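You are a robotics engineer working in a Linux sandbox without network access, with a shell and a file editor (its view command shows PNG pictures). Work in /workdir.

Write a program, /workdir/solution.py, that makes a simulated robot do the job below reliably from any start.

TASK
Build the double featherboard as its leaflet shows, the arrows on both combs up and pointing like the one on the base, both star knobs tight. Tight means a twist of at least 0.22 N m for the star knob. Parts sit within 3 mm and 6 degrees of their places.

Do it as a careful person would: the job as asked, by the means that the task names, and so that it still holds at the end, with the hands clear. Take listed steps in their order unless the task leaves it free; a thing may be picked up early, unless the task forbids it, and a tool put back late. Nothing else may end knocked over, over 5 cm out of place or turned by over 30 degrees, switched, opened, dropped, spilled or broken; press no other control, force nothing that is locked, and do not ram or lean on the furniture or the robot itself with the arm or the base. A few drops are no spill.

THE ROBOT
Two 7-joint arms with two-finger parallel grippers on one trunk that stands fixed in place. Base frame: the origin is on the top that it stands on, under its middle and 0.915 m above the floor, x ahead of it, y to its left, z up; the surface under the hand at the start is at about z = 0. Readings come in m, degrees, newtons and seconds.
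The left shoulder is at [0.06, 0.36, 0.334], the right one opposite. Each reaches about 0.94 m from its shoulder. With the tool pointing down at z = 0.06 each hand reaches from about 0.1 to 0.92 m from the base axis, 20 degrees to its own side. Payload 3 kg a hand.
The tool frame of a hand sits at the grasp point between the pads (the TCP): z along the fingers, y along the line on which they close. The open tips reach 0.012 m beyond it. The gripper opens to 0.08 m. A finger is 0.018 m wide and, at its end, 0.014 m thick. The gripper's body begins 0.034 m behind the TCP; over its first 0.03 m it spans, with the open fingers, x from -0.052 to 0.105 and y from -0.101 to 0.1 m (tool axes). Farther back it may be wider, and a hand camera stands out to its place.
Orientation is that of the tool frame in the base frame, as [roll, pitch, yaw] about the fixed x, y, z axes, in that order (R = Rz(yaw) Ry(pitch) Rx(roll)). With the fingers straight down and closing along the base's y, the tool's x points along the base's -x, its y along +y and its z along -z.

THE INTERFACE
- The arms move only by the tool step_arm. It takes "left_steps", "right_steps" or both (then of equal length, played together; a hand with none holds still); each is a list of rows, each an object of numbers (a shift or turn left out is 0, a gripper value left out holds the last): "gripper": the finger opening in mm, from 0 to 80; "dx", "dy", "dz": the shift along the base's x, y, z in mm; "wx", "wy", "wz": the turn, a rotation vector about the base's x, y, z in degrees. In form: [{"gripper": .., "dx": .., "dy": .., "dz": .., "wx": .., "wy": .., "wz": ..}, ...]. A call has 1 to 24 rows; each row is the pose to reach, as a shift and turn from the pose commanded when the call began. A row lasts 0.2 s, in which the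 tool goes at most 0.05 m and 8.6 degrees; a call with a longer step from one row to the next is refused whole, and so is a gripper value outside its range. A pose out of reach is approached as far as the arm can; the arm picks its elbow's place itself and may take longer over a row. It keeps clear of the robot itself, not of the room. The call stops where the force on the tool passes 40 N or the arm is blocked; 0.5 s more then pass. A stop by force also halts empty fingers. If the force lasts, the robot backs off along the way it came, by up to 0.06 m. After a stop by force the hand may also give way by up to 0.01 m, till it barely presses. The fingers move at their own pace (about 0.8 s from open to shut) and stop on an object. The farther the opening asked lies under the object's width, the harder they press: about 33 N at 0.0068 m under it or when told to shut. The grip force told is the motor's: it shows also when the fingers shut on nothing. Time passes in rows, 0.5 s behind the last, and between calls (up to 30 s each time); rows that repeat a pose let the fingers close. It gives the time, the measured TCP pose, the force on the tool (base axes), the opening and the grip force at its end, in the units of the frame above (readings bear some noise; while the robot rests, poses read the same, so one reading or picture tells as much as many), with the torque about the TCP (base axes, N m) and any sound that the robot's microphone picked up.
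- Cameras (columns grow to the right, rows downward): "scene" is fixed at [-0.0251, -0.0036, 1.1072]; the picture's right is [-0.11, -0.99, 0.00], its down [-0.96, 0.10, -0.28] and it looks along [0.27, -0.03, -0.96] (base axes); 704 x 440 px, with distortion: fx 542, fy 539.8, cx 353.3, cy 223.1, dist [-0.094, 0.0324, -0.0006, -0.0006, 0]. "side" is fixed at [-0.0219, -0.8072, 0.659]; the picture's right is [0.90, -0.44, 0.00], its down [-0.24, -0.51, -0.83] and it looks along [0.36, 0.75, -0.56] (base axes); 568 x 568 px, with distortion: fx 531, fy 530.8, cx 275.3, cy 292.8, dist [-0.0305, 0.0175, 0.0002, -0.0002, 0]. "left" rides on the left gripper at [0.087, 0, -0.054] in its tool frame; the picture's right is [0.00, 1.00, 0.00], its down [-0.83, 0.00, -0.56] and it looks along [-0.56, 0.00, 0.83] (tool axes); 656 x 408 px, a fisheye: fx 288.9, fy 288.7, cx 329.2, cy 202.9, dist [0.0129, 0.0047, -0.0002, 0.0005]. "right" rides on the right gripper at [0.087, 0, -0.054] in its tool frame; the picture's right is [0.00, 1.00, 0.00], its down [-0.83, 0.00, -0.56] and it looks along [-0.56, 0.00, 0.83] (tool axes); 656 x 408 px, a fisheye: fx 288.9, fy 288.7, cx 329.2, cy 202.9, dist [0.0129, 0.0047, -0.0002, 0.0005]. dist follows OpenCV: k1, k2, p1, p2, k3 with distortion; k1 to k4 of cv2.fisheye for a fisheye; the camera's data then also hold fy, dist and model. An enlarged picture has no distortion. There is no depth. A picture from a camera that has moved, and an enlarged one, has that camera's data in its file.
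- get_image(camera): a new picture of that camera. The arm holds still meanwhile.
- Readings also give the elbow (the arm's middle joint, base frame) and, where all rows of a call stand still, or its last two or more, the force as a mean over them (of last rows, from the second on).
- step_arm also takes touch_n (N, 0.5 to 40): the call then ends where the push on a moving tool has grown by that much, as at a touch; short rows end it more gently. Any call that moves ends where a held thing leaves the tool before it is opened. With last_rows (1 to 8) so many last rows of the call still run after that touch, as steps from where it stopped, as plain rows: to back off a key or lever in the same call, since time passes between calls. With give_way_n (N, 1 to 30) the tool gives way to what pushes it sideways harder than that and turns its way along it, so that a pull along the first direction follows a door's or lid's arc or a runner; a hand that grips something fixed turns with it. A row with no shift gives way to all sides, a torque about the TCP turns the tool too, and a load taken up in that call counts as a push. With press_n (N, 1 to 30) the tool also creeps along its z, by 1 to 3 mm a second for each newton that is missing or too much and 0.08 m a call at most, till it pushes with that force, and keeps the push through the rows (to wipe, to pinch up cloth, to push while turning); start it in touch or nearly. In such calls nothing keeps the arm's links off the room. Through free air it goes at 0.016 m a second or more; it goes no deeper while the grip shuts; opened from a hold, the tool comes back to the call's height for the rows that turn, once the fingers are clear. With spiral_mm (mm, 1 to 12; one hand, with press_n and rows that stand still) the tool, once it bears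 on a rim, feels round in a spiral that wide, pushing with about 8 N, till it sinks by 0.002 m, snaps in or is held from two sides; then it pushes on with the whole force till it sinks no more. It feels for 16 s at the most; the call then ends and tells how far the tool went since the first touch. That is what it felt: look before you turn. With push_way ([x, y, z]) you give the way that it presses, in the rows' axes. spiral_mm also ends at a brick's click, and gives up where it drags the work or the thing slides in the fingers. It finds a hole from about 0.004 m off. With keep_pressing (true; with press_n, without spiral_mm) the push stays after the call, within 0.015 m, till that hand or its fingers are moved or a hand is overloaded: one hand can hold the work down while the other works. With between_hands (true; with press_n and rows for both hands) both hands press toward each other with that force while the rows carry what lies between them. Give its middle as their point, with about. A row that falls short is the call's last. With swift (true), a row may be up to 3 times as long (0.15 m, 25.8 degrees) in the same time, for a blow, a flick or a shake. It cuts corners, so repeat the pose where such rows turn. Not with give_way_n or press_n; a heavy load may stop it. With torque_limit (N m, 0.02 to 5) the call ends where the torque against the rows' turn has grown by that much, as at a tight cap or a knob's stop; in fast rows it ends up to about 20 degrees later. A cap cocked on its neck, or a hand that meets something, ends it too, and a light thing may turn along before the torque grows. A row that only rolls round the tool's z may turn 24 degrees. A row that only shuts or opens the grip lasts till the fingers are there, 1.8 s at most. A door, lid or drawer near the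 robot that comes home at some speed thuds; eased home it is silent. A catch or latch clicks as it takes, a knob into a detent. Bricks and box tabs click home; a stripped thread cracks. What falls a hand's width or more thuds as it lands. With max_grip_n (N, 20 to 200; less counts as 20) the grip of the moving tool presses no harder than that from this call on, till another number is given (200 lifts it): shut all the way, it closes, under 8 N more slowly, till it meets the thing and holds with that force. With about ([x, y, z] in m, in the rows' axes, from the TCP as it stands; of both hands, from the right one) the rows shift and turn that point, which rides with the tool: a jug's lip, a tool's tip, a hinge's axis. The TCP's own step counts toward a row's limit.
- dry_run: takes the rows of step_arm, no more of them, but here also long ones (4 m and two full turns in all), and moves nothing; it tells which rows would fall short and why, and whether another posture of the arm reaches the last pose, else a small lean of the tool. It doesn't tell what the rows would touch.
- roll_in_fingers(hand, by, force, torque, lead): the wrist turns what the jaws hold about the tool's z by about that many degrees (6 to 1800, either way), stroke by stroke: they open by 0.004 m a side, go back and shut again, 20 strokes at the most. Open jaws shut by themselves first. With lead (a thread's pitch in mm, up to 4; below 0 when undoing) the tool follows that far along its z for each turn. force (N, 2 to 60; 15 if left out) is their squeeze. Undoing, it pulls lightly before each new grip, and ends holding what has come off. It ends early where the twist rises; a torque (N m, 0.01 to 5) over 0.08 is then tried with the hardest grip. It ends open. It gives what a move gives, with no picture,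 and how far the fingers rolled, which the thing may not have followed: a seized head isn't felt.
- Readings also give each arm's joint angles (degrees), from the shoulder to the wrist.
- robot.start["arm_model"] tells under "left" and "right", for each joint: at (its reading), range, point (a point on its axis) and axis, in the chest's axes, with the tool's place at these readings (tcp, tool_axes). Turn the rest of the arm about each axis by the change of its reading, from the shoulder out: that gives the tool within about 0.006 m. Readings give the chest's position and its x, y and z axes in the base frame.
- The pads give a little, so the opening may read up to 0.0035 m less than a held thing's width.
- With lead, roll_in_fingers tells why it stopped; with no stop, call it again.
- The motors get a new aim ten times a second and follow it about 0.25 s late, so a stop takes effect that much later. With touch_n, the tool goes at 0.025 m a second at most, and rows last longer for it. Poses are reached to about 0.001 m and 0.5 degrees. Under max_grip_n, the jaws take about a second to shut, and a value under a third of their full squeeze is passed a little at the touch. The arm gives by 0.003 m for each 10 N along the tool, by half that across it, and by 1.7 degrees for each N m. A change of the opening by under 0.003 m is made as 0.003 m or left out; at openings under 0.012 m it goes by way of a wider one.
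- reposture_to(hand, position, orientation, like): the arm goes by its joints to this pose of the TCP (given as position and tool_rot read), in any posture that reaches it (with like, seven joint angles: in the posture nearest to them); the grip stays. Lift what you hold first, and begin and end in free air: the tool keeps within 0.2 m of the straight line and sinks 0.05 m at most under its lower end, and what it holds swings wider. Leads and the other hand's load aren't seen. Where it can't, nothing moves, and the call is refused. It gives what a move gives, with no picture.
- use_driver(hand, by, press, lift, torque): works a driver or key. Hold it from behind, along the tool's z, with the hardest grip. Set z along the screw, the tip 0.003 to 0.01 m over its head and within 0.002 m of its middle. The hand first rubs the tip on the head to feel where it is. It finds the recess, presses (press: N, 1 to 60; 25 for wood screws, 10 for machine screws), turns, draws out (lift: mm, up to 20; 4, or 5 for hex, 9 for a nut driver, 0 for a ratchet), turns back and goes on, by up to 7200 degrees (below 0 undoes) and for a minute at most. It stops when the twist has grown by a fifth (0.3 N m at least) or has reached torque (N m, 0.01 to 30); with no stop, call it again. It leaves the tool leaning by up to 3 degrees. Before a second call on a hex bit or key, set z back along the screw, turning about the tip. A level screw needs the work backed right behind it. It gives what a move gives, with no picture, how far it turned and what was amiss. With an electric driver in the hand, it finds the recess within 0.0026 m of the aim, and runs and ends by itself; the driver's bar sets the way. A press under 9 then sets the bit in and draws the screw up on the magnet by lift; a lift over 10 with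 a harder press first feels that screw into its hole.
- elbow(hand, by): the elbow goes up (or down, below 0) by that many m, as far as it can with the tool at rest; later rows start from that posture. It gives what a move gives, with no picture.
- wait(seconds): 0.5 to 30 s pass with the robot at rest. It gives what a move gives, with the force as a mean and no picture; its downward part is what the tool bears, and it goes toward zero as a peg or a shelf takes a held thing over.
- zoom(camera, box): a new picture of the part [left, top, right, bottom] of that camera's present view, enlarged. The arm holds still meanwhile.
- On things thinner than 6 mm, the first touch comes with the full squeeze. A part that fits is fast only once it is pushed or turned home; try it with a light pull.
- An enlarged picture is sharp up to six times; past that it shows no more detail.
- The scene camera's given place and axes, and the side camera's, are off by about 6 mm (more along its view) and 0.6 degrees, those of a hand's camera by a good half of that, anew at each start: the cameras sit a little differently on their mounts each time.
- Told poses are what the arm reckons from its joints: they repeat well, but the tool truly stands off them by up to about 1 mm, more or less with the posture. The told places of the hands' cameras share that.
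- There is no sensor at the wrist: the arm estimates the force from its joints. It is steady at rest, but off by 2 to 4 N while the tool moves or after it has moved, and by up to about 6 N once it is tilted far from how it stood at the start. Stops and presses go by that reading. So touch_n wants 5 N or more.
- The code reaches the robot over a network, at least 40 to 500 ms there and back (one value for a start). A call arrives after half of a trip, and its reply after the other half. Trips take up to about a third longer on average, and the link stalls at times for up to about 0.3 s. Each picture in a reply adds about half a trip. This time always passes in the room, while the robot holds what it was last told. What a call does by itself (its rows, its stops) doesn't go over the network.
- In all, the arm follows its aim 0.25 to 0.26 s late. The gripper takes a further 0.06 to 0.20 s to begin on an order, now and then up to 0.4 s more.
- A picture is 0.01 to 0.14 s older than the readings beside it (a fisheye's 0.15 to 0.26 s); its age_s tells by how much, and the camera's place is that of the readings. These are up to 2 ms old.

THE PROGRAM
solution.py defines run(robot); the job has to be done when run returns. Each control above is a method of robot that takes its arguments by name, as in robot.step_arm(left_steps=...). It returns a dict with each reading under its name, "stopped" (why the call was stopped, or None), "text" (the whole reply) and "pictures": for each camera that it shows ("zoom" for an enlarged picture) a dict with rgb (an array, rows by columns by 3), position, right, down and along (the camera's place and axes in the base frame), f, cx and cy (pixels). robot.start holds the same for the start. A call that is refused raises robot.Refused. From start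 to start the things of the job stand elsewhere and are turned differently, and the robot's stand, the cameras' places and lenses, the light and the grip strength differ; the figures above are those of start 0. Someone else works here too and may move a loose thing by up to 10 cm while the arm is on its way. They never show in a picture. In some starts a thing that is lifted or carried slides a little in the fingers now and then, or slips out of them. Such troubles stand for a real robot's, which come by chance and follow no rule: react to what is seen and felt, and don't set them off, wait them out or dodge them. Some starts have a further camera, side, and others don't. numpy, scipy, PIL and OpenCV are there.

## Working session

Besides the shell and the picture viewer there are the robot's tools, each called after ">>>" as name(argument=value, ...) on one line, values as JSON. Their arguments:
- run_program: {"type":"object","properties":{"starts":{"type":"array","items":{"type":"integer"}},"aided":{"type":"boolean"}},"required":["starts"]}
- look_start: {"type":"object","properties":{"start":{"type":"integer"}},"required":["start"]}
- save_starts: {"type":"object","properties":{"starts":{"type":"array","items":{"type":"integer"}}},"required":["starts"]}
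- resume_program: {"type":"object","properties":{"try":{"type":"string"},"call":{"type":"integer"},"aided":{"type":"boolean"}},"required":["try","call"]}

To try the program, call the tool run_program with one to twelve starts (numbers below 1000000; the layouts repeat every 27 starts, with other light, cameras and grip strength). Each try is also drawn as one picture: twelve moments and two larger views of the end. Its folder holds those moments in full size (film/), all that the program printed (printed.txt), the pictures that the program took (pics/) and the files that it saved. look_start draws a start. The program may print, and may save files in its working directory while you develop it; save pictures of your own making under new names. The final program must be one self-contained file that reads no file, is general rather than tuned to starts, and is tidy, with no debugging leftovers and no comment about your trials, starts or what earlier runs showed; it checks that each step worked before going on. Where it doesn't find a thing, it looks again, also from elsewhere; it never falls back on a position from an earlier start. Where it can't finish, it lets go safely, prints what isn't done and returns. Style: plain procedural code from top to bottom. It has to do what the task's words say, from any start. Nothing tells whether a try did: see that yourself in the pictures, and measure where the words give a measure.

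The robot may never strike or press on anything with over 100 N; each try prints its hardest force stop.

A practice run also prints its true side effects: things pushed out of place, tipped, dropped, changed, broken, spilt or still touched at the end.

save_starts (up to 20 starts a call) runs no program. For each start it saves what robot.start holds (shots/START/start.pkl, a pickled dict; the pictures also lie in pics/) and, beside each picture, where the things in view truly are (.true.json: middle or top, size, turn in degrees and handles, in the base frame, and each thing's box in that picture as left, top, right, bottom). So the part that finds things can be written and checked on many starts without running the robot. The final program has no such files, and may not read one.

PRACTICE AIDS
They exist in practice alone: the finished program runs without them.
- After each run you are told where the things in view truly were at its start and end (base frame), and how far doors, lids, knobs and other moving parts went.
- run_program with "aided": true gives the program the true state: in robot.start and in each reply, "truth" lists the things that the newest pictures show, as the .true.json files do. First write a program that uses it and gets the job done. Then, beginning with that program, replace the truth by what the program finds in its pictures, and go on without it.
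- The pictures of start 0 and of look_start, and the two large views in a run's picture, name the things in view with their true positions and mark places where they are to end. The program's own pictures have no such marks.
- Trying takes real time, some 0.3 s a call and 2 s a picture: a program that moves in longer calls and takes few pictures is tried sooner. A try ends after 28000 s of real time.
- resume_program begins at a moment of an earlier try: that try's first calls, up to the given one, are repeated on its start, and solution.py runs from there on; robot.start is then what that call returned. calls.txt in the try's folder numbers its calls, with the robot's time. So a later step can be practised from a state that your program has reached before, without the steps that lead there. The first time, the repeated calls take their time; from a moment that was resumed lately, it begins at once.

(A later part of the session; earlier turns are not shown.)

```bash
cd /workdir && cat src/c_shapes.py src/d_see.py src/e_room.py src/f_look.py
```

```text
# ---------------------------------------------------------------- the parts
# A shape is a table of edge points: place, direction, the normals of the two faces that meet
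# there, and whether the edge is sharp (a smooth one shows only on the outline). Sizes in mm.

def edge_rows(a, b, normal_1, normal_2, sharp, spacing):
    count = max(1, round(np.linalg.norm(b - a) / spacing))
    places = a + (b - a) * ((np.arange(count) + 0.5) / count)[:, None]
    return np.c_[places / 1000, np.tile(np.r_[unit(b - a), normal_1, normal_2, sharp], (count, 1))]


def loft(rings, spacing, sharp_rings=None):
    """Edges of a solid given by anticlockwise polygons (z, corners), from the bottom up."""
    rings = [np.c_[corners, np.full(len(corners), z)] for z, corners in rings]
    sides = [unit(np.cross(np.roll(low, -1, 0) - low, high - low)) for low, high in zip(rings, rings[1:])]
    faces = [np.tile(-UP, (len(rings[0]), 1))] + sides + [np.tile(UP, (len(rings[0]), 1))]
    rows = []
    for k, ring in enumerate(rings):
        for i in range(len(ring)):
            sharp = sharp_rings is None or k in sharp_rings
            rows.append(edge_rows(ring[i], ring[(i + 1) % len(ring)], faces[k][i], faces[k + 1][i], sharp, spacing))
            if k < len(sides):
                corner = sides[k][i - 1] @ sides[k][i] < 0.6
                rows.append(edge_rows(ring[i], rings[k + 1][i], sides[k][i - 1], sides[k][i], corner, spacing))
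    return np.vstack(rows)


def marking(corners, z, facing, spacing, closed=True):
    """Edges of a figure on a flat face: a printed arrow, or the rim of a hole."""
    ring = np.c_[corners, np.full(len(corners), z)]
    pairs = zip(ring if closed else ring[:-1], np.roll(ring, -1, 0))
    return np.vstack([edge_rows(a, b, facing * UP, facing * UP, True, spacing) for a, b in pairs])


def circle(radius, count=48, lobes=0.0, y=0.0):
    a = 2 * np.pi * np.arange(count) / count
    return (radius + lobes * np.cos(6 * a))[:, None] * np.c_[np.cos(a), np.sin(a)] + [0, y]


def rectangle(x0, x1, y0, y1):
    return np.array([[x0, y0], [x1, y0], [x1, y1], [x0, y1]], float)


def arrow(x, length, head=17.5, width=7.0, shaft=2.0):
    tail, neck = length / 2, head - length / 2
    return np.array([[-shaft, tail], [-shaft, neck], [-width, neck], [0, -tail], [width, neck], [shaft, neck], [shaft, tail]]) + [x, 0]


def mm_block(x0, x1, y0, y1, z0, z1):
    low, high = np.array([x0, y0, z0]) / 1000, np.array([x1, y1, z1]) / 1000
    return block((low + high) / 2, high - low)


def shape(edges, middle, slabs=(), rounds=(), blocks=None, balls=()):
    """Slabs and rounds (y, radius, lobes, z0, z1) hide edges; the arms avoid the blocks; balls cover it when held."""
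    return types.SimpleNamespace(edges=np.vstack(edges), middle=np.array(middle) / 1000, slabs=slabs,
                                 rounds=np.array(rounds, float) / 1000, blocks=blocks or slabs,
                                 balls=np.array(balls, float) / 1000)


STUD_Y, STUD_TOP, PLATE, COMB, SPACER, WASHER, KNOB = 0.045, 0.079, 0.016, 0.014, 0.020, 0.002, 0.024


def base_shape():
    """Its origin lies on the board midway between the studs; its arrow points along -y."""
    edges = [loft([(0, rectangle(-60, 14, -84.3, 84.3)), (15, rectangle(-60, 14, -84.3, 84.3)),
                   (16, rectangle(-59, 13, -83.3, 83.3))], 3, sharp_rings=[]),
             marking(arrow(-43.1, 46.3, 17.7, 7.15, 2.05), 16, 1, 1.5)]
    edges += [loft([(16, circle(3.95, 24, y=y)), (76.9, circle(3.95, 24, y=y)), (78.8, circle(2.5, 24, y=y))], 2, [])
              for y in (-45, 45)]
    plate = mm_block(-60, 14, -85, 85, 0, 16)
    return shape(edges, [-23, 0, 16], [plate], [[y, 4, 0, 0, 78] for y in (-45, 45)],
                 [plate] + [mm_block(-4, 4, y - 4, y + 4, 0, 79) for y in (-45, 45)])


def comb_shape():
    """Its origin lies on the plain face midway between the slots; feathers along +x, arrow along -y."""
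    outline = np.array([[-13.5, -75], [13.5, -75], [13.5, -61.5], [42.5, -76.5], [42.5, 60], [13.5, 75], [-13.5, 75]])
    edges = [loft([(0, outline), (14, outline)], 3)]
    edges += [marking(rectangle(-8, 8, y - 4.6, y + 4.6), z, facing, 1.5) for y in (-45, 45) for z, facing in ((0, -1), (14, 1))]
    balls = [[x, y, 7, 9] for x in (-5, 14.5, 34) for y in np.linspace(-68, 68, 7)]
    return shape(edges, [14.5, 0, 7], [mm_block(-13.5, 13.5, -75, 75, 0, 14), mm_block(13.5, 42.5, -62, 60, 0, 14)],
                 blocks=[mm_block(-13.5, 42.5, -76.5, 75, 0, 14)], balls=balls)


def ring_shape(radius, bore, height):
    edges = [loft([(0, circle(radius)), (height, circle(radius))], 1.5),
             marking(circle(bore, 24), 0, -1, 1.5), marking(circle(bore, 24), height, 1, 1.5)]
    return shape(edges, [0, 0, height / 2], rounds=[[0, radius, 0, 0, height]],
                 blocks=[mm_block(-radius, radius, -radius, radius, 0, height)], balls=[[0, 0, height / 2, radius]])


def knob_shape():
    """Its origin lies at the mouth of its thread; one lobe points along +x."""
    rim, inset = circle(17.9, 72, 2.15), circle(16.0, 72, 2.1)
    edges = [loft([(12, inset), (13.2, rim), (21.9, rim), (24, inset)], 1.5, [0, 3]),
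             loft([(0, circle(9.6)), (12, circle(9.6))], 1.5, [0])]
    return shape(edges, [0, 0, 12], rounds=[[0, 9.6, 0, 0, 12], [0, 17.6, 2.15, 13, 23]],
                 blocks=[mm_block(-19, 19, -19, 19, 0, 24)], balls=[[0, 0, 15, 19]])


SHAPES = {"base": base_shape(), "comb": comb_shape(), "spacer": ring_shape(11, 4.5, 20),
          "washer": ring_shape(12, 4.4, 2), "knob": knob_shape()}


# ---------------------------------------------------------------- pictures

def camera_pose(picture):
    """Where the camera truly is: the told place, mended by what is known of its mount."""
    u, _, vt = np.linalg.svd(np.array([picture["right"], picture["down"], picture["along"]], float).T)
    return pose(picture["position"], u @ vt) @ now.mount[picture["camera"]]


def through_lens(picture, points):
    """Pixels of points given in the camera's frame."""
    x, y, z = np.moveaxis(points, -1, 0)
    if picture.get("model") == "fisheye":
        k, r = picture["dist"], np.hypot(x, y) + 1e-12
        t = np.arctan2(r, z)
        scale = t * (1 + k[0] * t ** 2 + k[1] * t ** 4 + k[2] * t ** 6 + k[3] * t ** 8) / r
        a, b = x * scale, y * scale
    else:
        a, b = x / np.maximum(z, 1e-6), y / np.maximum(z, 1e-6)
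        if "dist" in picture:
            k1, k2, p1, p2, k3 = picture["dist"]
            r2 = np.minimum(a * a + b * b, 2.0)
            scale = 1 + k1 * r2 + k2 * r2 ** 2 + k3 * r2 ** 3
            a, b = a * scale + 2 * p1 * a * b + p2 * (r2 + 2 * a * a), b * scale + p1 * (r2 + 2 * b * b) + 2 * p2 * a * b
    return np.stack([picture["f"] * a + picture["cx"], picture.get("fy", picture["f"]) * b + picture["cy"]], -1)


def pixels(picture, points):
    return through_lens(picture, apply(inverse(camera_pose(picture)), points))


def sample(image, uv):
    uv = uv.astype(np.float32)
    return cv2.remap(image, uv[..., 0], uv[..., 1], cv2.INTER_LINEAR, borderMode=cv2.BORDER_REPLICATE)


def in_picture(picture, uv, border=3):
    height, width = picture["rgb"].shape[:2]
    inside = ((uv > border) & (uv < np.array([width, height]) - border - 1)).all(-1)
    if picture.get("model") == "fisheye":
        inside &= np.hypot(uv[..., 0] - picture["cx"], uv[..., 1] - picture["cy"]) < 1.08 * picture["f"]
    return inside


def make_view(picture, centre, reach, grain):
    """The picture redrawn as by a plain camera aimed at centre, with pixels of that grain (m) there."""
    target = apply(inverse(camera_pose(picture)), centre)
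    distance, z = np.linalg.norm(target), unit(target)
    x = unit(np.cross([0, 1, 0], z))
    aim, f, half = np.array([x, np.cross(z, x), z]).T, distance / grain, int(reach / grain)
    across = np.arange(-half, half + 1.0)
    rays = np.stack(np.broadcast_arrays(across[None], across[:, None], f), -1) @ aim.T
    uv = through_lens(picture, rays)
    stretch = np.linalg.norm(uv[half, half + 1] - uv[half, half])
    image = cv2.GaussianBlur(picture["rgb"].astype(np.float32), (0, 0), max(0.6, 0.8 * stretch))
    image, valid = sample(image, uv), in_picture(picture, uv)
    dx, dy = (cv2.Sobel(image, -1, *d, scale=1 / 8) for d in ((1, 0), (0, 1)))
    energy = (dx * dx + dy * dy).sum(-1)
    noise = np.sqrt(np.percentile(energy[valid], 40)) + 0.05 if valid.any() else 1.0
    field = np.stack([(dx * dx - dy * dy).sum(-1), 2 * (dx * dy).sum(-1)], -1) / (energy + (4 * noise) ** 2)[..., None]
    return types.SimpleNamespace(picture=picture, aim=pose(axes=aim), f=f, half=half, grain=grain, image=image,
                                 valid=valid, noise=noise, field=(field * valid[..., None]).astype(np.float32))


def view_pose(view):
    return camera_pose(view.picture) @ view.aim


def view_pixels(view, points):
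    inside = apply(inverse(view_pose(view)), points)
    return view.f * inside[:, :2] / inside[:, 2:] + view.half


# ---------------------------------------------------------------- fitting shapes to pictures

def behind_blocks(points, eye, blocks, grow):
    """Which points have a block between themselves and the eye."""
    hidden = np.zeros(len(points), bool)
    for T, half in blocks:
        start = (points - T[:3, 3]) @ T[:3, :3]
        way = (eye - points) @ T[:3, :3] + 1e-12
        near, far = (-half - grow - start) / way, (half + grow - start) / way
        enter, leave = np.minimum(near, far).max(1), np.maximum(near, far).min(1)
        hidden |= (enter < leave) & (leave > 0) & (enter < 1)
    return hidden


def behind_shape(points, eye, kind, T, grow):
    """Which points are hidden by a part at pose T."""
    form = SHAPES[kind]
    points, eye = apply(inverse(T), points), apply(inverse(T), eye)
    hidden = behind_blocks(points, eye, form.slabs, grow)
    way = eye - points + 1e-12
    for y, radius, lobes, z0, z1 in form.rounds:
        ends = np.sort((np.array([z0 - grow, z1 + grow]) - points[:, 2:]) / way[:, 2:], 1)
        nearest = -((points[:, :2] - [0, y]) * way[:, :2]).sum(1) / (way[:, :2] ** 2).sum(1)
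        span = (radius + lobes) / np.linalg.norm(way[:, :2], axis=1)
        enter = np.maximum(np.maximum(ends[:, 0], 0), nearest - span)
        leave = np.minimum(ends[:, 1], nearest + span)
        on_way = points[:, None, :2] - [0, y] + np.linspace(enter, leave, 9).T[..., None] * way[:, None, :2]
        rim = radius + grow + lobes * np.cos(6 * np.arctan2(on_way[..., 1], on_way[..., 0]))
        hidden |= (enter < leave) & (np.linalg.norm(on_way, axis=-1) < rim).any(1)
    return hidden


def visible_edges(view, kind, T, others=()):
    """The edge points of a part that this view shows: places, pixels, normals in the picture, rows."""
    edges, eye = SHAPES[kind].edges, view_pose(view)[:3, 3]
    towards = apply(inverse(T), eye) - edges[:, :3]
    front_1, front_2 = (towards * edges[:, 6:9]).sum(1) > 0, (towards * edges[:, 9:12]).sum(1) > 0
    rows = np.flatnonzero((front_1 != front_2) | (front_1 & (edges[:, 12] > 0)))
    points = apply(T, edges[rows, :3])
    uv = view_pixels(view, points)
    along = view_pixels(view, points + 1e-4 * edges[rows, 3:6] @ T[:3, :3].T) - uv
    at = np.clip(uv.round().astype(int), 0, 2 * view.half)
    shown = (np.abs(uv - view.half) < view.half - 3).all(1) & view.valid[at[:, 1], at[:, 0]]
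    shown &= np.linalg.norm(along, axis=1) > 0.3e-4 / view.grain
    shown &= ~behind_shape(points, eye, kind, T, -0.0004) & ~behind_blocks(points, eye, view.picture["hiders"], 0.0)
    for thing in others:
        shown &= ~behind_shape(points, eye, thing.kind, thing.T, -0.0002)
    return points[shown], uv[shown], unit(along[shown][:, ::-1] * [1, -1]), rows[shown]


def doubled(normals):
    return np.c_[normals[:, 0] ** 2 - normals[:, 1] ** 2, 2 * normals[:, 0] * normals[:, 1]]


def edge_offsets(view, kind, T, search, others=()):
    """For each visible edge point: its place, the way across it, how far off the picture's edge is, a weight."""
    points, uv, normals, rows = visible_edges(view, kind, T, others)
    if len(points) < 6:
        return np.zeros((0, 3)), np.zeros((0, 3)), np.zeros(0), np.zeros(0), rows[:0]
    steps = np.arange(-search - 2, search + 2.1, 0.5)
    lines = uv[:, None] + steps[None, :, None] * normals[:, None]
    beside = (normals[:, ::-1] * [1, -1])[:, None]
    strips = [sample(view.image, lines + k * beside) for k in (-1.5, 0, 1.5)]
    profile = sum(strips) / 3
    across = np.linalg.norm(profile[:, 2:] - profile[:, :-2], axis=-1)
    lengthwise = np.linalg.norm(strips[2] - strips[0], axis=-1)[:, 1:-1] / 3
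    steps = steps[1:-1]
    peak = (across[:, 1:-1] >= across[:, :-2]) & (across[:, 1:-1] > across[:, 2:])
    quality = across ** 2 / (across ** 2 + 9 * lengthwise ** 2 + (3 * view.noise) ** 2)
    merit = (quality * across ** 0.3 * np.exp(-(steps / search) ** 2))[:, 1:-1] * peak
    i, k = np.arange(len(points)), merit.argmax(1) + 1
    before, top, after = across[i, k - 1], across[i, k], across[i, k + 1]
    offset = steps[k] + 0.25 * np.clip((after - before) / np.maximum(2 * top - before - after, 1e-6), -1, 1)
    V = view_pose(view)
    depth = (points - V[:3, 3]) @ V[:3, 2]
    way = np.c_[normals, -((uv - view.half) * normals).sum(1) / view.f] @ V[:3, :3].T
    return points, way, offset * depth / view.f, quality[i, k] * peak.any(1), rows


def support(view, kind, T, others=()):
    """The share of a part's visible edges that the picture bears out, and their number."""
    _, _, offsets, weights, _ = edge_offsets(view, kind, T, 2.0, others)
    return (weights * np.exp(-(offsets / (1.3 * view.grain)) ** 2)).sum() / max(len(offsets), 1), len(offsets)


def edge_equations(view, kind, T, search, others):
    points, way, offsets, weights, _ = edge_offsets(view, kind, T, search, others)
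    weights = weights / (1 + (offsets / (0.35 * search * view.grain)) ** 2) ** 2 / (2 * view.grain) ** 2
    return points, way, offsets, weights


def refine(views, kind, T, slack, frame=np.eye(3), searches=(6, 4, 3, 2, 2), others=(), anchor=None):
    """Moves a part's pose till its edges lie on the pictures' edges.

    slack says how far it may stray from the anchor pose: three shifts (mm), three turns (degrees), in the frame's axes.
    """
    anchor = T if anchor is None else anchor
    stiffness = np.diag(np.r_[np.array(slack[:3]) / 1000, np.radians(slack[3:])] ** -2.0)
    for search in searches:
        middle = middle_of(kind, T)
        strayed = np.r_[(middle - middle_of(kind, anchor)) @ frame,
                        Rotation.from_matrix(T[:3, :3] @ anchor[:3, :3].T).as_rotvec() @ frame]
        H, b = stiffness.copy(), -stiffness @ strayed
        for view in views:
            points, way, offsets, weights = edge_equations(view, kind, T, search, others)
            J = np.c_[way @ frame, np.cross(points - middle, way) @ frame]
            H, b = H + J.T @ (J * weights[:, None]), b + J.T @ (weights * offsets)
        step = np.linalg.solve(H, b)
        T = pose(middle) @ nudge(np.r_[frame @ step[:3], frame @ step[3:]]) @ pose(-middle) @ T
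    return T


def middle_of(kind, T):
    return apply(T, SHAPES[kind].middle)


def slide_match(view, kind, T, within, others=()):
    """Slides a part's outline over the view. Returns the best match and the pose, moved level, that gives it."""
    _, uv, normals, _ = visible_edges(view, kind, T, others)
    if len(uv) < 15:
        return 0.0, T
    span = int(within / view.grain)
    if not hasattr(view, "soft"):
        view.soft = cv2.GaussianBlur(view.field, (0, 0), 0.8)
    at = uv.round().astype(int)
    low = at.min(0)
    stencil = np.zeros((*(at.max(0) - low + 1)[::-1], 2), np.float32)
    np.add.at(stencil, (at[:, 1] - low[1], at[:, 0] - low[0]), doubled(normals) / len(uv))
    padded = cv2.copyMakeBorder(view.soft, span, span, span, span, cv2.BORDER_CONSTANT)
    region = padded[low[1]:low[1] + stencil.shape[0] + 2 * span, low[0]:low[0] + stencil.shape[1] + 2 * span]
    _, best, _, where = cv2.minMaxLoc(cv2.matchTemplate(region, stencil, cv2.TM_CCORR))
    middle, V = middle_of(kind, T), view_pose(view)
    ray = V[:3, :3] @ np.r_[view_pixels(view, middle[None])[0] + where - span - view.half, view.f]
    return best, shifted(T, V[:3, 3] + ray * (middle[2] - V[2, 3]) / ray[2] - middle)


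# ---------------------------------------------------------------- the bench

BOARD_SIZE = np.array([0.31, 0.76, 0.012])
BOARD_TOP = 0.012
WALL_ASIDE = 0.59


def bench_blocks():
    """The bench and the space round the kit board that the arms keep out of."""
    lean = turn([0, 1, 0], 36)
    around = [block([0, 0, -0.5], [4, 4, 1]), block([0, 0, BOARD_TOP / 2], BOARD_SIZE),
              block([0, WALL_ASIDE + 0.5, 1], [4, 1, 3]), block([0.87, 0, 1], [1, 4, 3]),
              block(np.array([0.172, 0.05, 0]) + lean @ [0.05, 0, 0.165], [0.1, 0.94, 0.34], lean),
              block([0.22, -0.53, 0.04], [0.2, 0.17, 0.09]), block([-0.04, -0.75, 0.04], [0.15, 0.4, 0.08]),
              block([0.1, -1.09, 0.09], [0.5, 1.0, 0.18])]
    camera_post = [block([-0.04, 0, 0.6], [0.14, 0.09, 1.2]), block([0, 0, 0.03], [0.15, 0.11, 0.06])]
    return [(now.board @ T, half) for T, half in around] + camera_post


def obstacles(but=()):
    blocks = bench_blocks()
    for thing in now.things:
        if not any(thing is b for b in but):
            blocks += [(thing.T @ T, half) for T, half in SHAPES[thing.kind].blocks]
    return blocks


# ---------------------------------------------------------------- taking pictures

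def hand_hiders(hand):
    """Blocks for the fingers and the gripper's body, which hide things from the cameras."""
    half, T = 500 * opening(hand), tool(hand)
    pieces = [mm_block(-30, 24, -104, 104, -100, -34)]
    for side in (-1, 1):
        for y0, y1, z0, z1 in ((-1, 15.5, -8, 13), (5, 23, -17, -6), (12, 29, -36, -15)):
            pieces.append(mm_block(-11, 11, *sorted((side * (half + y0), side * (half + y1))), z0, z1))
    return [(T @ place, size) for place, size in pieces]


def label(picture, camera):
    return dict(picture, camera=camera, hiders=[piece for hand in HANDS for piece in hand_hiders(hand)])


def photo(camera):
    return label(now.robot.get_image(camera=camera)["pictures"][camera], camera)


def eye(camera):
    """The camera's pose at this moment."""
    first = now.first[camera]
    return tool(camera) @ now.seat[camera] @ now.mount[camera] if camera in HANDS else camera_pose(first)


def close_up(camera, centre, reach):
    """An enlarged picture of what lies within reach of centre."""
    lens, target = now.first[camera], apply(inverse(eye(camera)), centre)
    across = unit(np.cross([0, 1, 0], target))
    ring = circle(reach, 12)
    uv = through_lens(lens, target + ring[:, :1] * across + ring[:, 1:] * unit(np.cross(target, across)))
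    height, width = lens["rgb"].shape[:2]
    low, high = np.maximum(uv.min(0) - 4, 0), np.minimum(uv.max(0) + 4, [width, height])
    if (high - low).min() < 12 or (high - low).max() > 400:
        return photo(camera)
    return label(now.robot.zoom(camera=camera, box=[int(v) for v in (*low, *high)])["pictures"]["zoom"], camera)


def begin(robot):
    now.robot, now.reply, now.random = robot, robot.start, np.random.default_rng(0)
    now.held, now.things = dict.fromkeys(HANDS), []
    now.parked, now.free_to_park = dict.fromkeys(HANDS, False), dict.fromkeys(HANDS, True)
    now.mount = {camera: np.eye(4) for camera in robot.start["pictures"]}
    now.first = {camera: label(picture, camera) for camera, picture in robot.start["pictures"].items()}
    now.seat = {hand: inverse(tool(hand)) @ camera_pose(now.first[hand]) for hand in HANDS}
```

```bash
cd /workdir && cat lib.py mont.py exp/common.py exp/phys2lib.py exp/fing.py; cat exp/t1.py
```

```text
import numpy as np, cv2, pickle, json, glob
from scipy.spatial.transform import Rotation as Rot
def load_start(i): return pickle.load(open(f'/workdir/shots/{i}/start.pkl','rb'))
def load_pic(path):
    path=path.replace('.png','')
    d=json.load(open(path+'.json'))
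    d={k:(np.array(v) if isinstance(v,list) else v) for k,v in d.items()}
    d['rgb']=cv2.imread(path+'.png')[:,:,::-1].copy()
    return d
def truth(i):
    th={}
    for f in glob.glob(f'/workdir/shots/{i}/pics/*.true.json'):
        for t in json.load(open(f))['things']: th[(t['name'],tuple(t['centre']))]=t
    return [th[k] for k in sorted(th)]
def camR(p):
    M=np.array([p['right'],p['down'],p['along']],float).T
    u,s,vt=np.linalg.svd(M); return u@vt
def project(p,X):
    c=(np.asarray(X,float)-p['position'])@camR(p)
    x,y,z=c[...,0],c[...,1],c[...,2]
    fy=p.get('fy',p['f']); m=p.get('model')
    if m=='fisheye':
        r=np.hypot(x,y)+1e-12; t=np.arctan2(r,z); k=p['dist']
        td=t*(1+k[0]*t**2+k[1]*t**4+k[2]*t**6+k[3]*t**8); a,b=x*td/r,y*td/r
    else:
        a,b=x/z,y/z
        if m=='radial':
            k1,k2,p1,p2,k3=p['dist']; r2=a*a+b*b; s=1+k1*r2+k2*r2**2+k3*r2**3
            a,b=a*s+2*p1*a*b+p2*(r2+2*a*a), b*s+p1*(r2+2*b*b)+2*p2*a*b
    return np.stack([p['f']*a+p['cx'],fy*b+p['cy']],-1)
def rays(p,uv):
    uv=np.asarray(uv,float).reshape(-1,1,2)
    K=np.array([[p['f'],0,p['cx']],[0,p.get('fy',p['f']),p['cy']],[0,0,1]]); m=p.get('model')
    if m=='fisheye': n=cv2.fisheye.undistortPoints(uv,K,np.array(p['dist'],float))
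    else: n=cv2.undistortPoints(uv,K,np.array(p['dist'],float) if m else None)
    d=np.c_[n.reshape(-1,2),np.ones(len(n))]@camR(p).T
    return d/np.linalg.norm(d,axis=1)[:,None]
def onplane(p,uv,z):
    d=rays(p,uv); return p['position']+d*((z-p['position'][2])/d[:,2])[:,None]
def ortho(p,z,x0,x1,y0,y1,res):
    xs=np.arange(x1,x0,-res); ys=np.arange(y1,y0,-res)
    X=np.stack(np.broadcast_arrays(xs[:,None],ys[None,:],z),-1)
    uv=project(p,X).astype(np.float32)
    return cv2.remap(p['rgb'],uv[...,0],uv[...,1],cv2.INTER_CUBIC)
def fk(model,q):
    R=np.eye(3); t=np.zeros(3); pts=[]
    for P,a,q0,qi in zip(model['point'],model['axis'],model['at'],q):
        P=np.array(P); a=np.array(a)/np.linalg.norm(a)
        pts.append(R@P+t)
        Ri=Rot.from_rotvec(a*np.radians(qi-q0)).as_matrix()
        t=t+R@(P-Ri@P); R=R@Ri
    pts.append(R@np.array(model['tcp'])+t)
    return np.array(pts)+[0,0,0.334], R@np.array(model['tool_axes']).T
import sys,cv2,numpy as np
def mont(files,cols,size,out='viz/a.png',gain=True):
    ims=[]
    for f in files:
        im=cv2.imread(f) if isinstance(f,str) else f
        s=size/max(im.shape[:2]); im=cv2.resize(im,None,fx=s,fy=s,interpolation=cv2.INTER_AREA)
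        if gain: im=np.clip(255*(im/max(60,np.percentile(im,99.5)))**0.8,0,255).astype(np.uint8)
        if isinstance(f,str): cv2.putText(im,f.split('/')[-1][:-4],(3,14),0,0.45,(0,255,255))
        ims.append(im)
    H=max(i.shape[0] for i in ims); W=max(i.shape[1] for i in ims)
    g=np.zeros((H*((len(ims)+cols-1)//cols),W*cols,3),np.uint8)
    for k,im in enumerate(ims): g[k//cols*H:k//cols*H+im.shape[0],k%cols*W:k%cols*W+im.shape[1]]=im
    cv2.imwrite(out,g)
if __name__=='__main__': mont(sys.argv[3:],int(sys.argv[1]),int(sys.argv[2]))
import sys; sys.path.insert(0,'/workdir')
import pickle, time
np.set_printoptions(precision=4,suppress=True,linewidth=160)
def show(h,tag=''):
    r=now.reply; print(tag,h,'t',r['time_s'],r['stopped'],r[h+'_position'],r[h+'_tool_rot'],'F',r[h+'_force'],'T',r[h+'_torque'],'open',r[h+'_opening'],r[h+'_grasp_force'])
def NS(**k): return types.SimpleNamespace(**k)
def drawv(view,items,name):
    im=np.clip(255*(view.image/np.percentile(view.image,99.5))**0.8,0,255).astype(np.uint8)[:,:,::-1].copy()
    for kind,T,others in items:
        for u in visible_edges(view,kind,T,others)[1]: cv2.circle(im,tuple(u.round().astype(int)),1,(0,0,255),-1)
    cv2.imwrite(name+'.png',im)
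def setup0(robot):
    begin(robot); now.board=pose([0.36,0,0]); m,things,d=pickle.load(open('/workdir/fit1.pkl','rb')); now.mount.update(m)
    now.base=NS(kind='base',T=pose([0.310,0,0.012])); now.things=[now.base]
def pick(h,kind,T,G,w,tag):
    Tg=T@G; hover=shifted(Tg,[0,0,0.05])
    go_to(h,[hover,Tg]); set_grip(h,w)
    slide(h,Tg,touch_n=8); show(h,'at grasp'); print('   err',(tool(h)[:3,3]-Tg[:3,3])*1000)
    set_grip(h,0); show(h,'closed')
    slide(h,hover); show(h,'lifted')
    now.held[h]=NS(kind=kind,T=inverse(G))
    inhand(h,tag)
def inhand(h,tag):
    k=now.held[h].kind; T=tool(h)@now.held[h].T; big=k=='comb'
    c=middle_of(k,T); p=close_up(h,c,0.1 if big else 0.035); v=make_view(p,c,0.1 if big else 0.03,0.0003 if big else 0.00012)
    T2=refine([v],k,T,[3,0.5,3,2,10,3],tool(h)[:3,:3],searches=(14,10,6,4,3,2,2))
    G=inverse(tool(h))@T2
    print('   inhand',tag,(middle_of(k,G)-middle_of(k,now.held[h].T))*1000,Rotation.from_matrix(G[:3,:3]@now.held[h].T[:3,:3].T).as_rotvec(degrees=True),support(v,k,T2))
    drawv(v,[(k,T2,())],'v_'+tag); return G
def resume0(robot):
    st=pickle.load(open('/workdir/shots/0/start.pkl','rb'))
    r=robot.start; robot.start=st; setup0(robot); now.reply=r
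def insert(h,Tp,rise,tag):
    top=shifted(Tp,[0,0,rise])
    go_to(h,[shifted(top,[0,0,0.02]),Tp]); slide(h,top,rest=1); show(h,'top'); print('   err',(tool(h)[:3,3]-top[:3,3])*1000)
    inhand(h,tag)
    s=slide(h,Tp,touch_n=12); show(h,'placed'); print('   err',(tool(h)[:3,3]-Tp[:3,3])*1000)
    if tool(h)[2,3]>Tp[2,3]+0.006:
        command('step_arm',**{h+'_steps':[{}]*3},press_n=9,spiral_mm=4,push_way=[0,0,-1]); show(h,'spiral'); print(now.reply['text'][-400:]); print('   err',(tool(h)[:3,3]-Tp[:3,3])*1000)
        if tool(h)[2,3]>Tp[2,3]+0.006: raise Trouble('not in')
    return top
def stage1():
    B=now.base.T
    park('left'); h='right'
    G=pose([0.0145,0,0.016],tool_axes(90,10))
    pick(h,'comb',pose([0.2705,0.235,0.02]),G,0.08,'comb')
    top=insert(h,B@pose([0,0,PLATE])@G,0.071,'comb_top')
    set_grip(h,0.08); now.held[h]=None; slide(h,top)
    for i,(xy,y,off) in enumerate([([0.45,-0.34],0.045,[0.0015,0,0]),([0.311,-0.369],-0.045,[0.002,0.002,0])]):
        G=pose([0,0,0.017],tool_axes(0))
        T=pose(xy+[0.012])
        pick(h,'spacer',T,G,0.04,f'spacer{i}')
        top=insert(h,shifted(B@pose([0,y,PLATE+COMB])@G,off),0.054,f'spacer_top{i}')
        set_grip(h,0.04); now.held[h]=None; slide(h,top)
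def stage2():
    B=now.base.T
    park('right')
    F=pose([0.029,0,0.014],turn([0,1,0],180))
    Tc=pose([0.429,0.235,0.034],turn([0,1,0],180))
    best=None
    for gy in (-0.03,0.03):
      for gyaw in (90,-90):
        Gg=F@pose([0.0145,gy,0.016],tool_axes(gyaw,0))
        a=best_posture('left',[shifted(Tc@Gg,[0,0,0.05]),Tc@Gg],hand_balls(0.08),obstacles())
        if a is None: continue
        for tyaw in (90,-90):
          Gt=pose([0.0145,0,0.016],tool_axes(tyaw,0))
          Tp=B@pose([0,0,0.05])@Gt
          b=best_posture('right',[shifted(Tp,[0,0,0.06]),Tp],hand_balls(0.08),obstacles())
          if b is None: continue
          for spin in (0,90,180,270):
            H=pose([0.45,0,0.3],turn([1,0,0],90)@turn(UP,spin))
            c=best_posture('left',[H@Gg,H@Gg@pose([0,0,-0.05])],hand_balls(0.08),obstacles())
            d=best_posture('right',[H@Gt@pose([0,0,-0.05]),H@Gt],hand_balls(0.08),obstacles())
            if c is None or d is None: continue
            cost=a[0]+b[0]+c[0]+d[0]; print(gy,gyaw,tyaw,spin,a[0],b[0],c[0],d[0])
            if best is None or cost<best[0]: best=(cost,Gg,Gt,H)
    _,Gg,Gt,H=best
    pick('left','comb',Tc,Gg,0.08,'comb2')
    go_to('left',[H@Gg,H@Gg@pose([0,0,-0.05])]); now.free_to_park['left']=False
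    set_grip('right',0.08)
    go_to('right',[H@Gt@pose([0,0,-0.07]),H@Gt])
    photo('scene'); photo('right')
    slide('right',H@Gt,touch_n=8); show('right','at comb'); show('left')
    set_grip('right',0); show('right','closed'); show('left')
    photo('scene')
    set_grip('left',0.08); now.held['left']=None; now.held['right']=NS(kind='comb',T=inverse(Gt)); show('right','alone')
    slide('left',tool('left')@pose([0,0,-0.07])); now.free_to_park['left']=True
    now.free_to_park['right']=False; park('left'); now.free_to_park['right']=True
    h='right'; inhand(h,'comb2b')
    top=insert(h,B@pose([0,0,0.05])@Gt,0.037,'comb2_top')
    set_grip(h,0.08); now.held[h]=None; slide(h,shifted(top,[0,0,0.02]))
def stage3():
    B=now.base.T; h='right'
    for i,(x,y) in enumerate([(0.27,0.045),(0.36,-0.045)]):
        G=pose([0,0,0.0105],tool_axes(0))
        pick(h,'washer',pose([x,-0.235,0.02]),pose([0,0,0.008],tool_axes(0)),0.04,f'washer{i}')
        top=insert(h,B@pose([0,y,0.064])@G,0.02,f'washer_top{i}')
        set_grip(h,0.04); now.held[h]=None; slide(h,shifted(top,[0,0,0.02]))
    close_up(h,apply(B,[0,0,0.06]),0.1)
import sys; sys.path.insert(0,'/workdir')
from core import *
import core, pickle
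from lib import load_start, load_pic
from mont import mont
m,things,d=pickle.load(open('/workdir/fit1.pkl','rb'))
st=load_start(0)
class R: start=st
begin(R); now.mount.update(m)
p=load_pic('/workdir/runs/010_start0/pics/'+sorted(__import__('os').listdir('/workdir/runs/010_start0/pics'))[-4][:-5])
print(p['rgb'].shape,p.keys())
def overlay(p,T,w,reach,grain,name):
    v=make_view(p,T[:3,3],reach,grain)
    im=np.clip(255*(v.image/np.percentile(v.image,99))**0.6,0,255).astype(np.uint8)[:,:,::-1].copy()
    for s in (-1,1):
        for y in (0,10,14):
            pts=np.array([[9,s*(w+y),12],[9,s*(w+y),-6],[-9,s*(w+y),-6]])/1000
            uv=view_pixels(v,apply(T,pts))
            for u in uv: cv2.circle(im,tuple(u.round().astype(int)),2,(0,0,255),-1)
    return im
ims=[]
for h in HANDS: ims.append(overlay(now.first[h],tool(h),40,0.07,0.00011,h)[400:900])
cv2.imwrite('viz/a.png',np.vstack(ims))
def run(robot):
    setup0(robot); park('left'); h='right'
    pick(h,'washer',pose([0.36,-0.235,0.02]),pose([0,0,0.008],tool_axes(0)),0.04,'w')
    P=pose([0.43,-0.15,0.012+0.0125],tool_axes(0))
    go_to(h,[shifted(P,[0,0,0.04]),P]); slide(h,P); set_grip(h,0.04); now.held[h]=None; slide(h,shifted(P,[0,0,0.03]))
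    for lift,lean in ((0.0,0),(0.0005,0),(0.001,0),(0.0,15)):
        P=pose([0.43,-0.15,0.012+0.0125],tool_axes(0,lean))
        slide(h,shifted(P,[0,0,0.006]),rest=1); show(h,'above')
        slide(h,shifted(P,[0,0,-0.004]),touch_n=6); show(h,'touch')
        command('step_arm',right_steps=[dict(dz=lift*1000),dict(dz=lift*1000),dict(dz=lift*1000,gripper=0)]); show(h,'closed')
        slide(h,shifted(P,[0,0,0.02]),rest=2); show(h,'lifted')
        now.held[h]=NS(kind='washer',T=inverse(pose([0,0,0.012],tool_axes(0,lean)))); inhand(h,f'w{lift}{lean}'); now.held[h]=None
        slide(h,shifted(P,[0,0,0.001])); set_grip(h,0.04)
    slide(h,shifted(P,[0,0,0.05]))
```

View /workdir/start0/pics/000_scene.png

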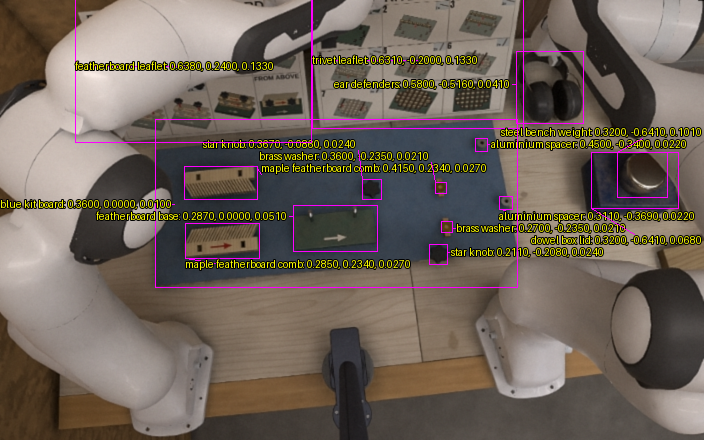

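```bash
cd /workdir && python3 mont.py 3 520 shots/0/pics/*left.png shots/0/pics/*right.png shots/5/pics/*left.png shots/5/pics/*right.png shots/9/pics/*left.png shots/13/pics/*right.png shots/17/pics/*left.png shots/22/pics/*right.png shots/25/pics/*right.png; ls shots/0 shots/0/pics; ls runs; python3 -c "
import pickle,numpy as np
np.set_printoptions(precision=4,suppress=True)
m,t,d=pickle.load(open('fit1.pkl','rb'));print(m);print(d)"
```

```text
shots/0:
pics
start.pkl

shots/0/pics:
000_left.json
000_left.png
000_left.true.json
000_right.json
000_right.png
000_right.true.json
000_scene.json
000_scene.png
000_scene.true.json
000_side.json
000_side.png
000_side.true.json
003_start0
004_start0
005_start0
006_start0
007_start0
008_start0
009_start0
010_start0
011_start0
012_start0
013_start27
014_start27
015_start27
016_start27
017_start27
018_start27
{'left': array([[ 1.    , -0.0012,  0.0011,  0.0008],
       [ 0.0012,  1.    , -0.0004,  0.0021],
       [-0.0011,  0.0004,  1.    ,  0.0036],
       [ 0.    ,  0.    ,  0.    ,  1.    ]]), 'right': array([[ 1.    , -0.0012,  0.0041, -0.002 ],
       [ 0.0012,  1.    , -0.0037, -0.0001],
       [-0.0041,  0.0037,  1.    , -0.0023],
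       [ 0.    ,  0.    ,  0.    ,  1.    ]])}
{'bt': np.float64(16.081417301310726), 'bx0': np.float64(-59.98882037836297), 'bx1': np.float64(13.80101311211746), 'by': np.float64(84.24833832243011), 'sy': 45, 'sr': np.float64(3.942037622332568), 'sh': np.float64(78.60253674681819), 'sc': np.float64(1.921247104339375), 'sci': np.float64(1.4739496933133474), 'ax': np.float64(-43.11628094285777), 'al': np.float64(46.31104031855007), 'ah': np.float64(17.772922834595047), 'aw': np.float64(7.226437729441992), 'ash': np.float64(2.07411768972333), 'bb': np.float64(0.9406846967495326), 'cx0': -13.5, 'cx1': np.float64(13.528933887630833), 'cy': 75, 'ct': 14, 'slx': np.float64(8.009356908119885), 'sly': np.float64(4.601601897783864), 'slc': 45, 'ftip': np.float64(42.56025960898144), 'fsl': np.float64(14.963241230748734), 'fend': np.float64(-61.51649430045431), 'cax': np.float64(0.4454846874732173), 'cal': np.float64(46.15076828306794), 'cah': np.float64(17.585846830759355), 'caw': np.float64(6.919335128797664), 'cash': np.float64(1.9458136385377347), 'kr': np.float64(17.93744238492556), 'kl': np.float64(2.1102354953306324), 'ki': np.float64(1.907153612102561), 'kz0': np.float64(12.0), 'kz1': np.float64(12.999079666359734), 'kz2': np.float64(21.83072441084746), 'kz3': 24, 'kh': np.float64(9.525828943720242), 'wr': 12, 'wh': np.float64(4.355742285771995), 'wt': 2, 'pr': 11, 'ph': np.float64(4.468934642528279), 'pt': 20}
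```

View /workdir/viz/a.png

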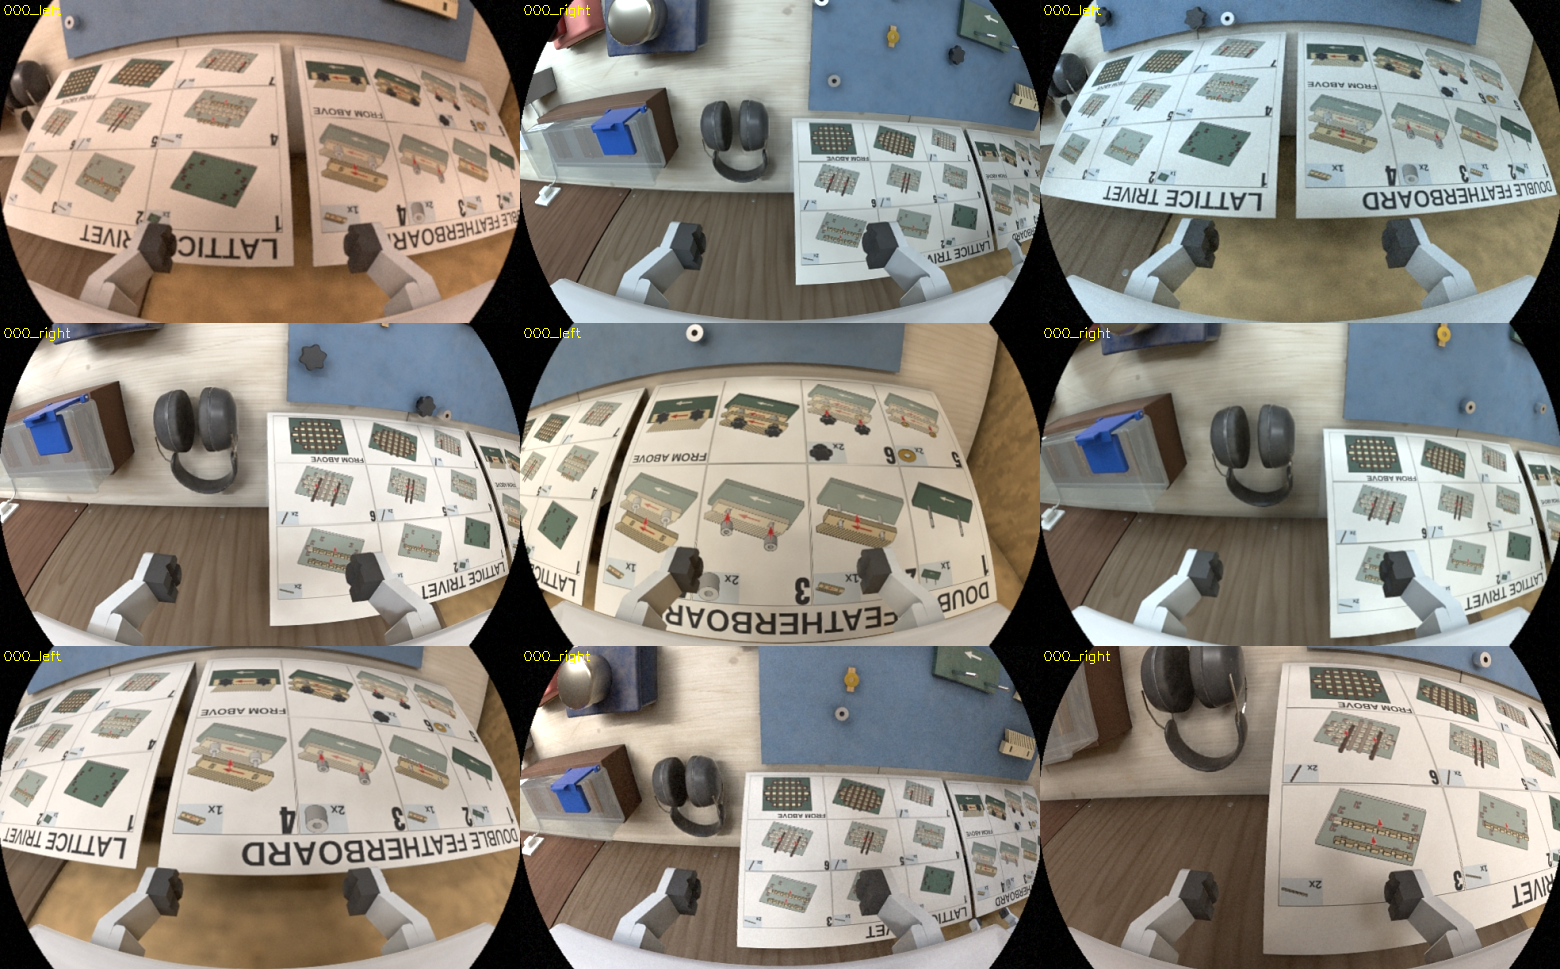

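```bash
cd /workdir && ls runs/008_start0/pics runs/009_start0/pics runs/010_start0/pics runs/007_start0/pics runs/006_start0/pics | grep -v json | head -120; python3 exp/fing.py
```

```text
runs/006_start0/pics:
000_left.png
000_right.png
000_scene.png
000_side.png
010_right.png
015_right.png
028_zoom.png
032_zoom.png
045_zoom.png
049_zoom.png
054_zoom.png

runs/007_start0/pics:
000_left.png
000_right.png
000_scene.png
000_side.png
010_right.png
015_right.png
028_zoom.png
032_zoom.png
046_zoom.png

runs/010_start0/pics:
054_zoom.png
070_left.png
077_scene.png
078_right.png
082_scene.png
087_right.png
093_right.png
105_zoom.png
115_zoom.png
127_zoom.png
132_zoom.png
136_zoom.png
(656, 656, 3) dict_keys(['position', 'right', 'down', 'along', 'f', 'cx', 'cy', 'age_s', 'rgb'])ls: cannot access 'runs/008_start0/pics': No such file or directory
ls: cannot access 'runs/009_start0/pics': No such file or directory
```

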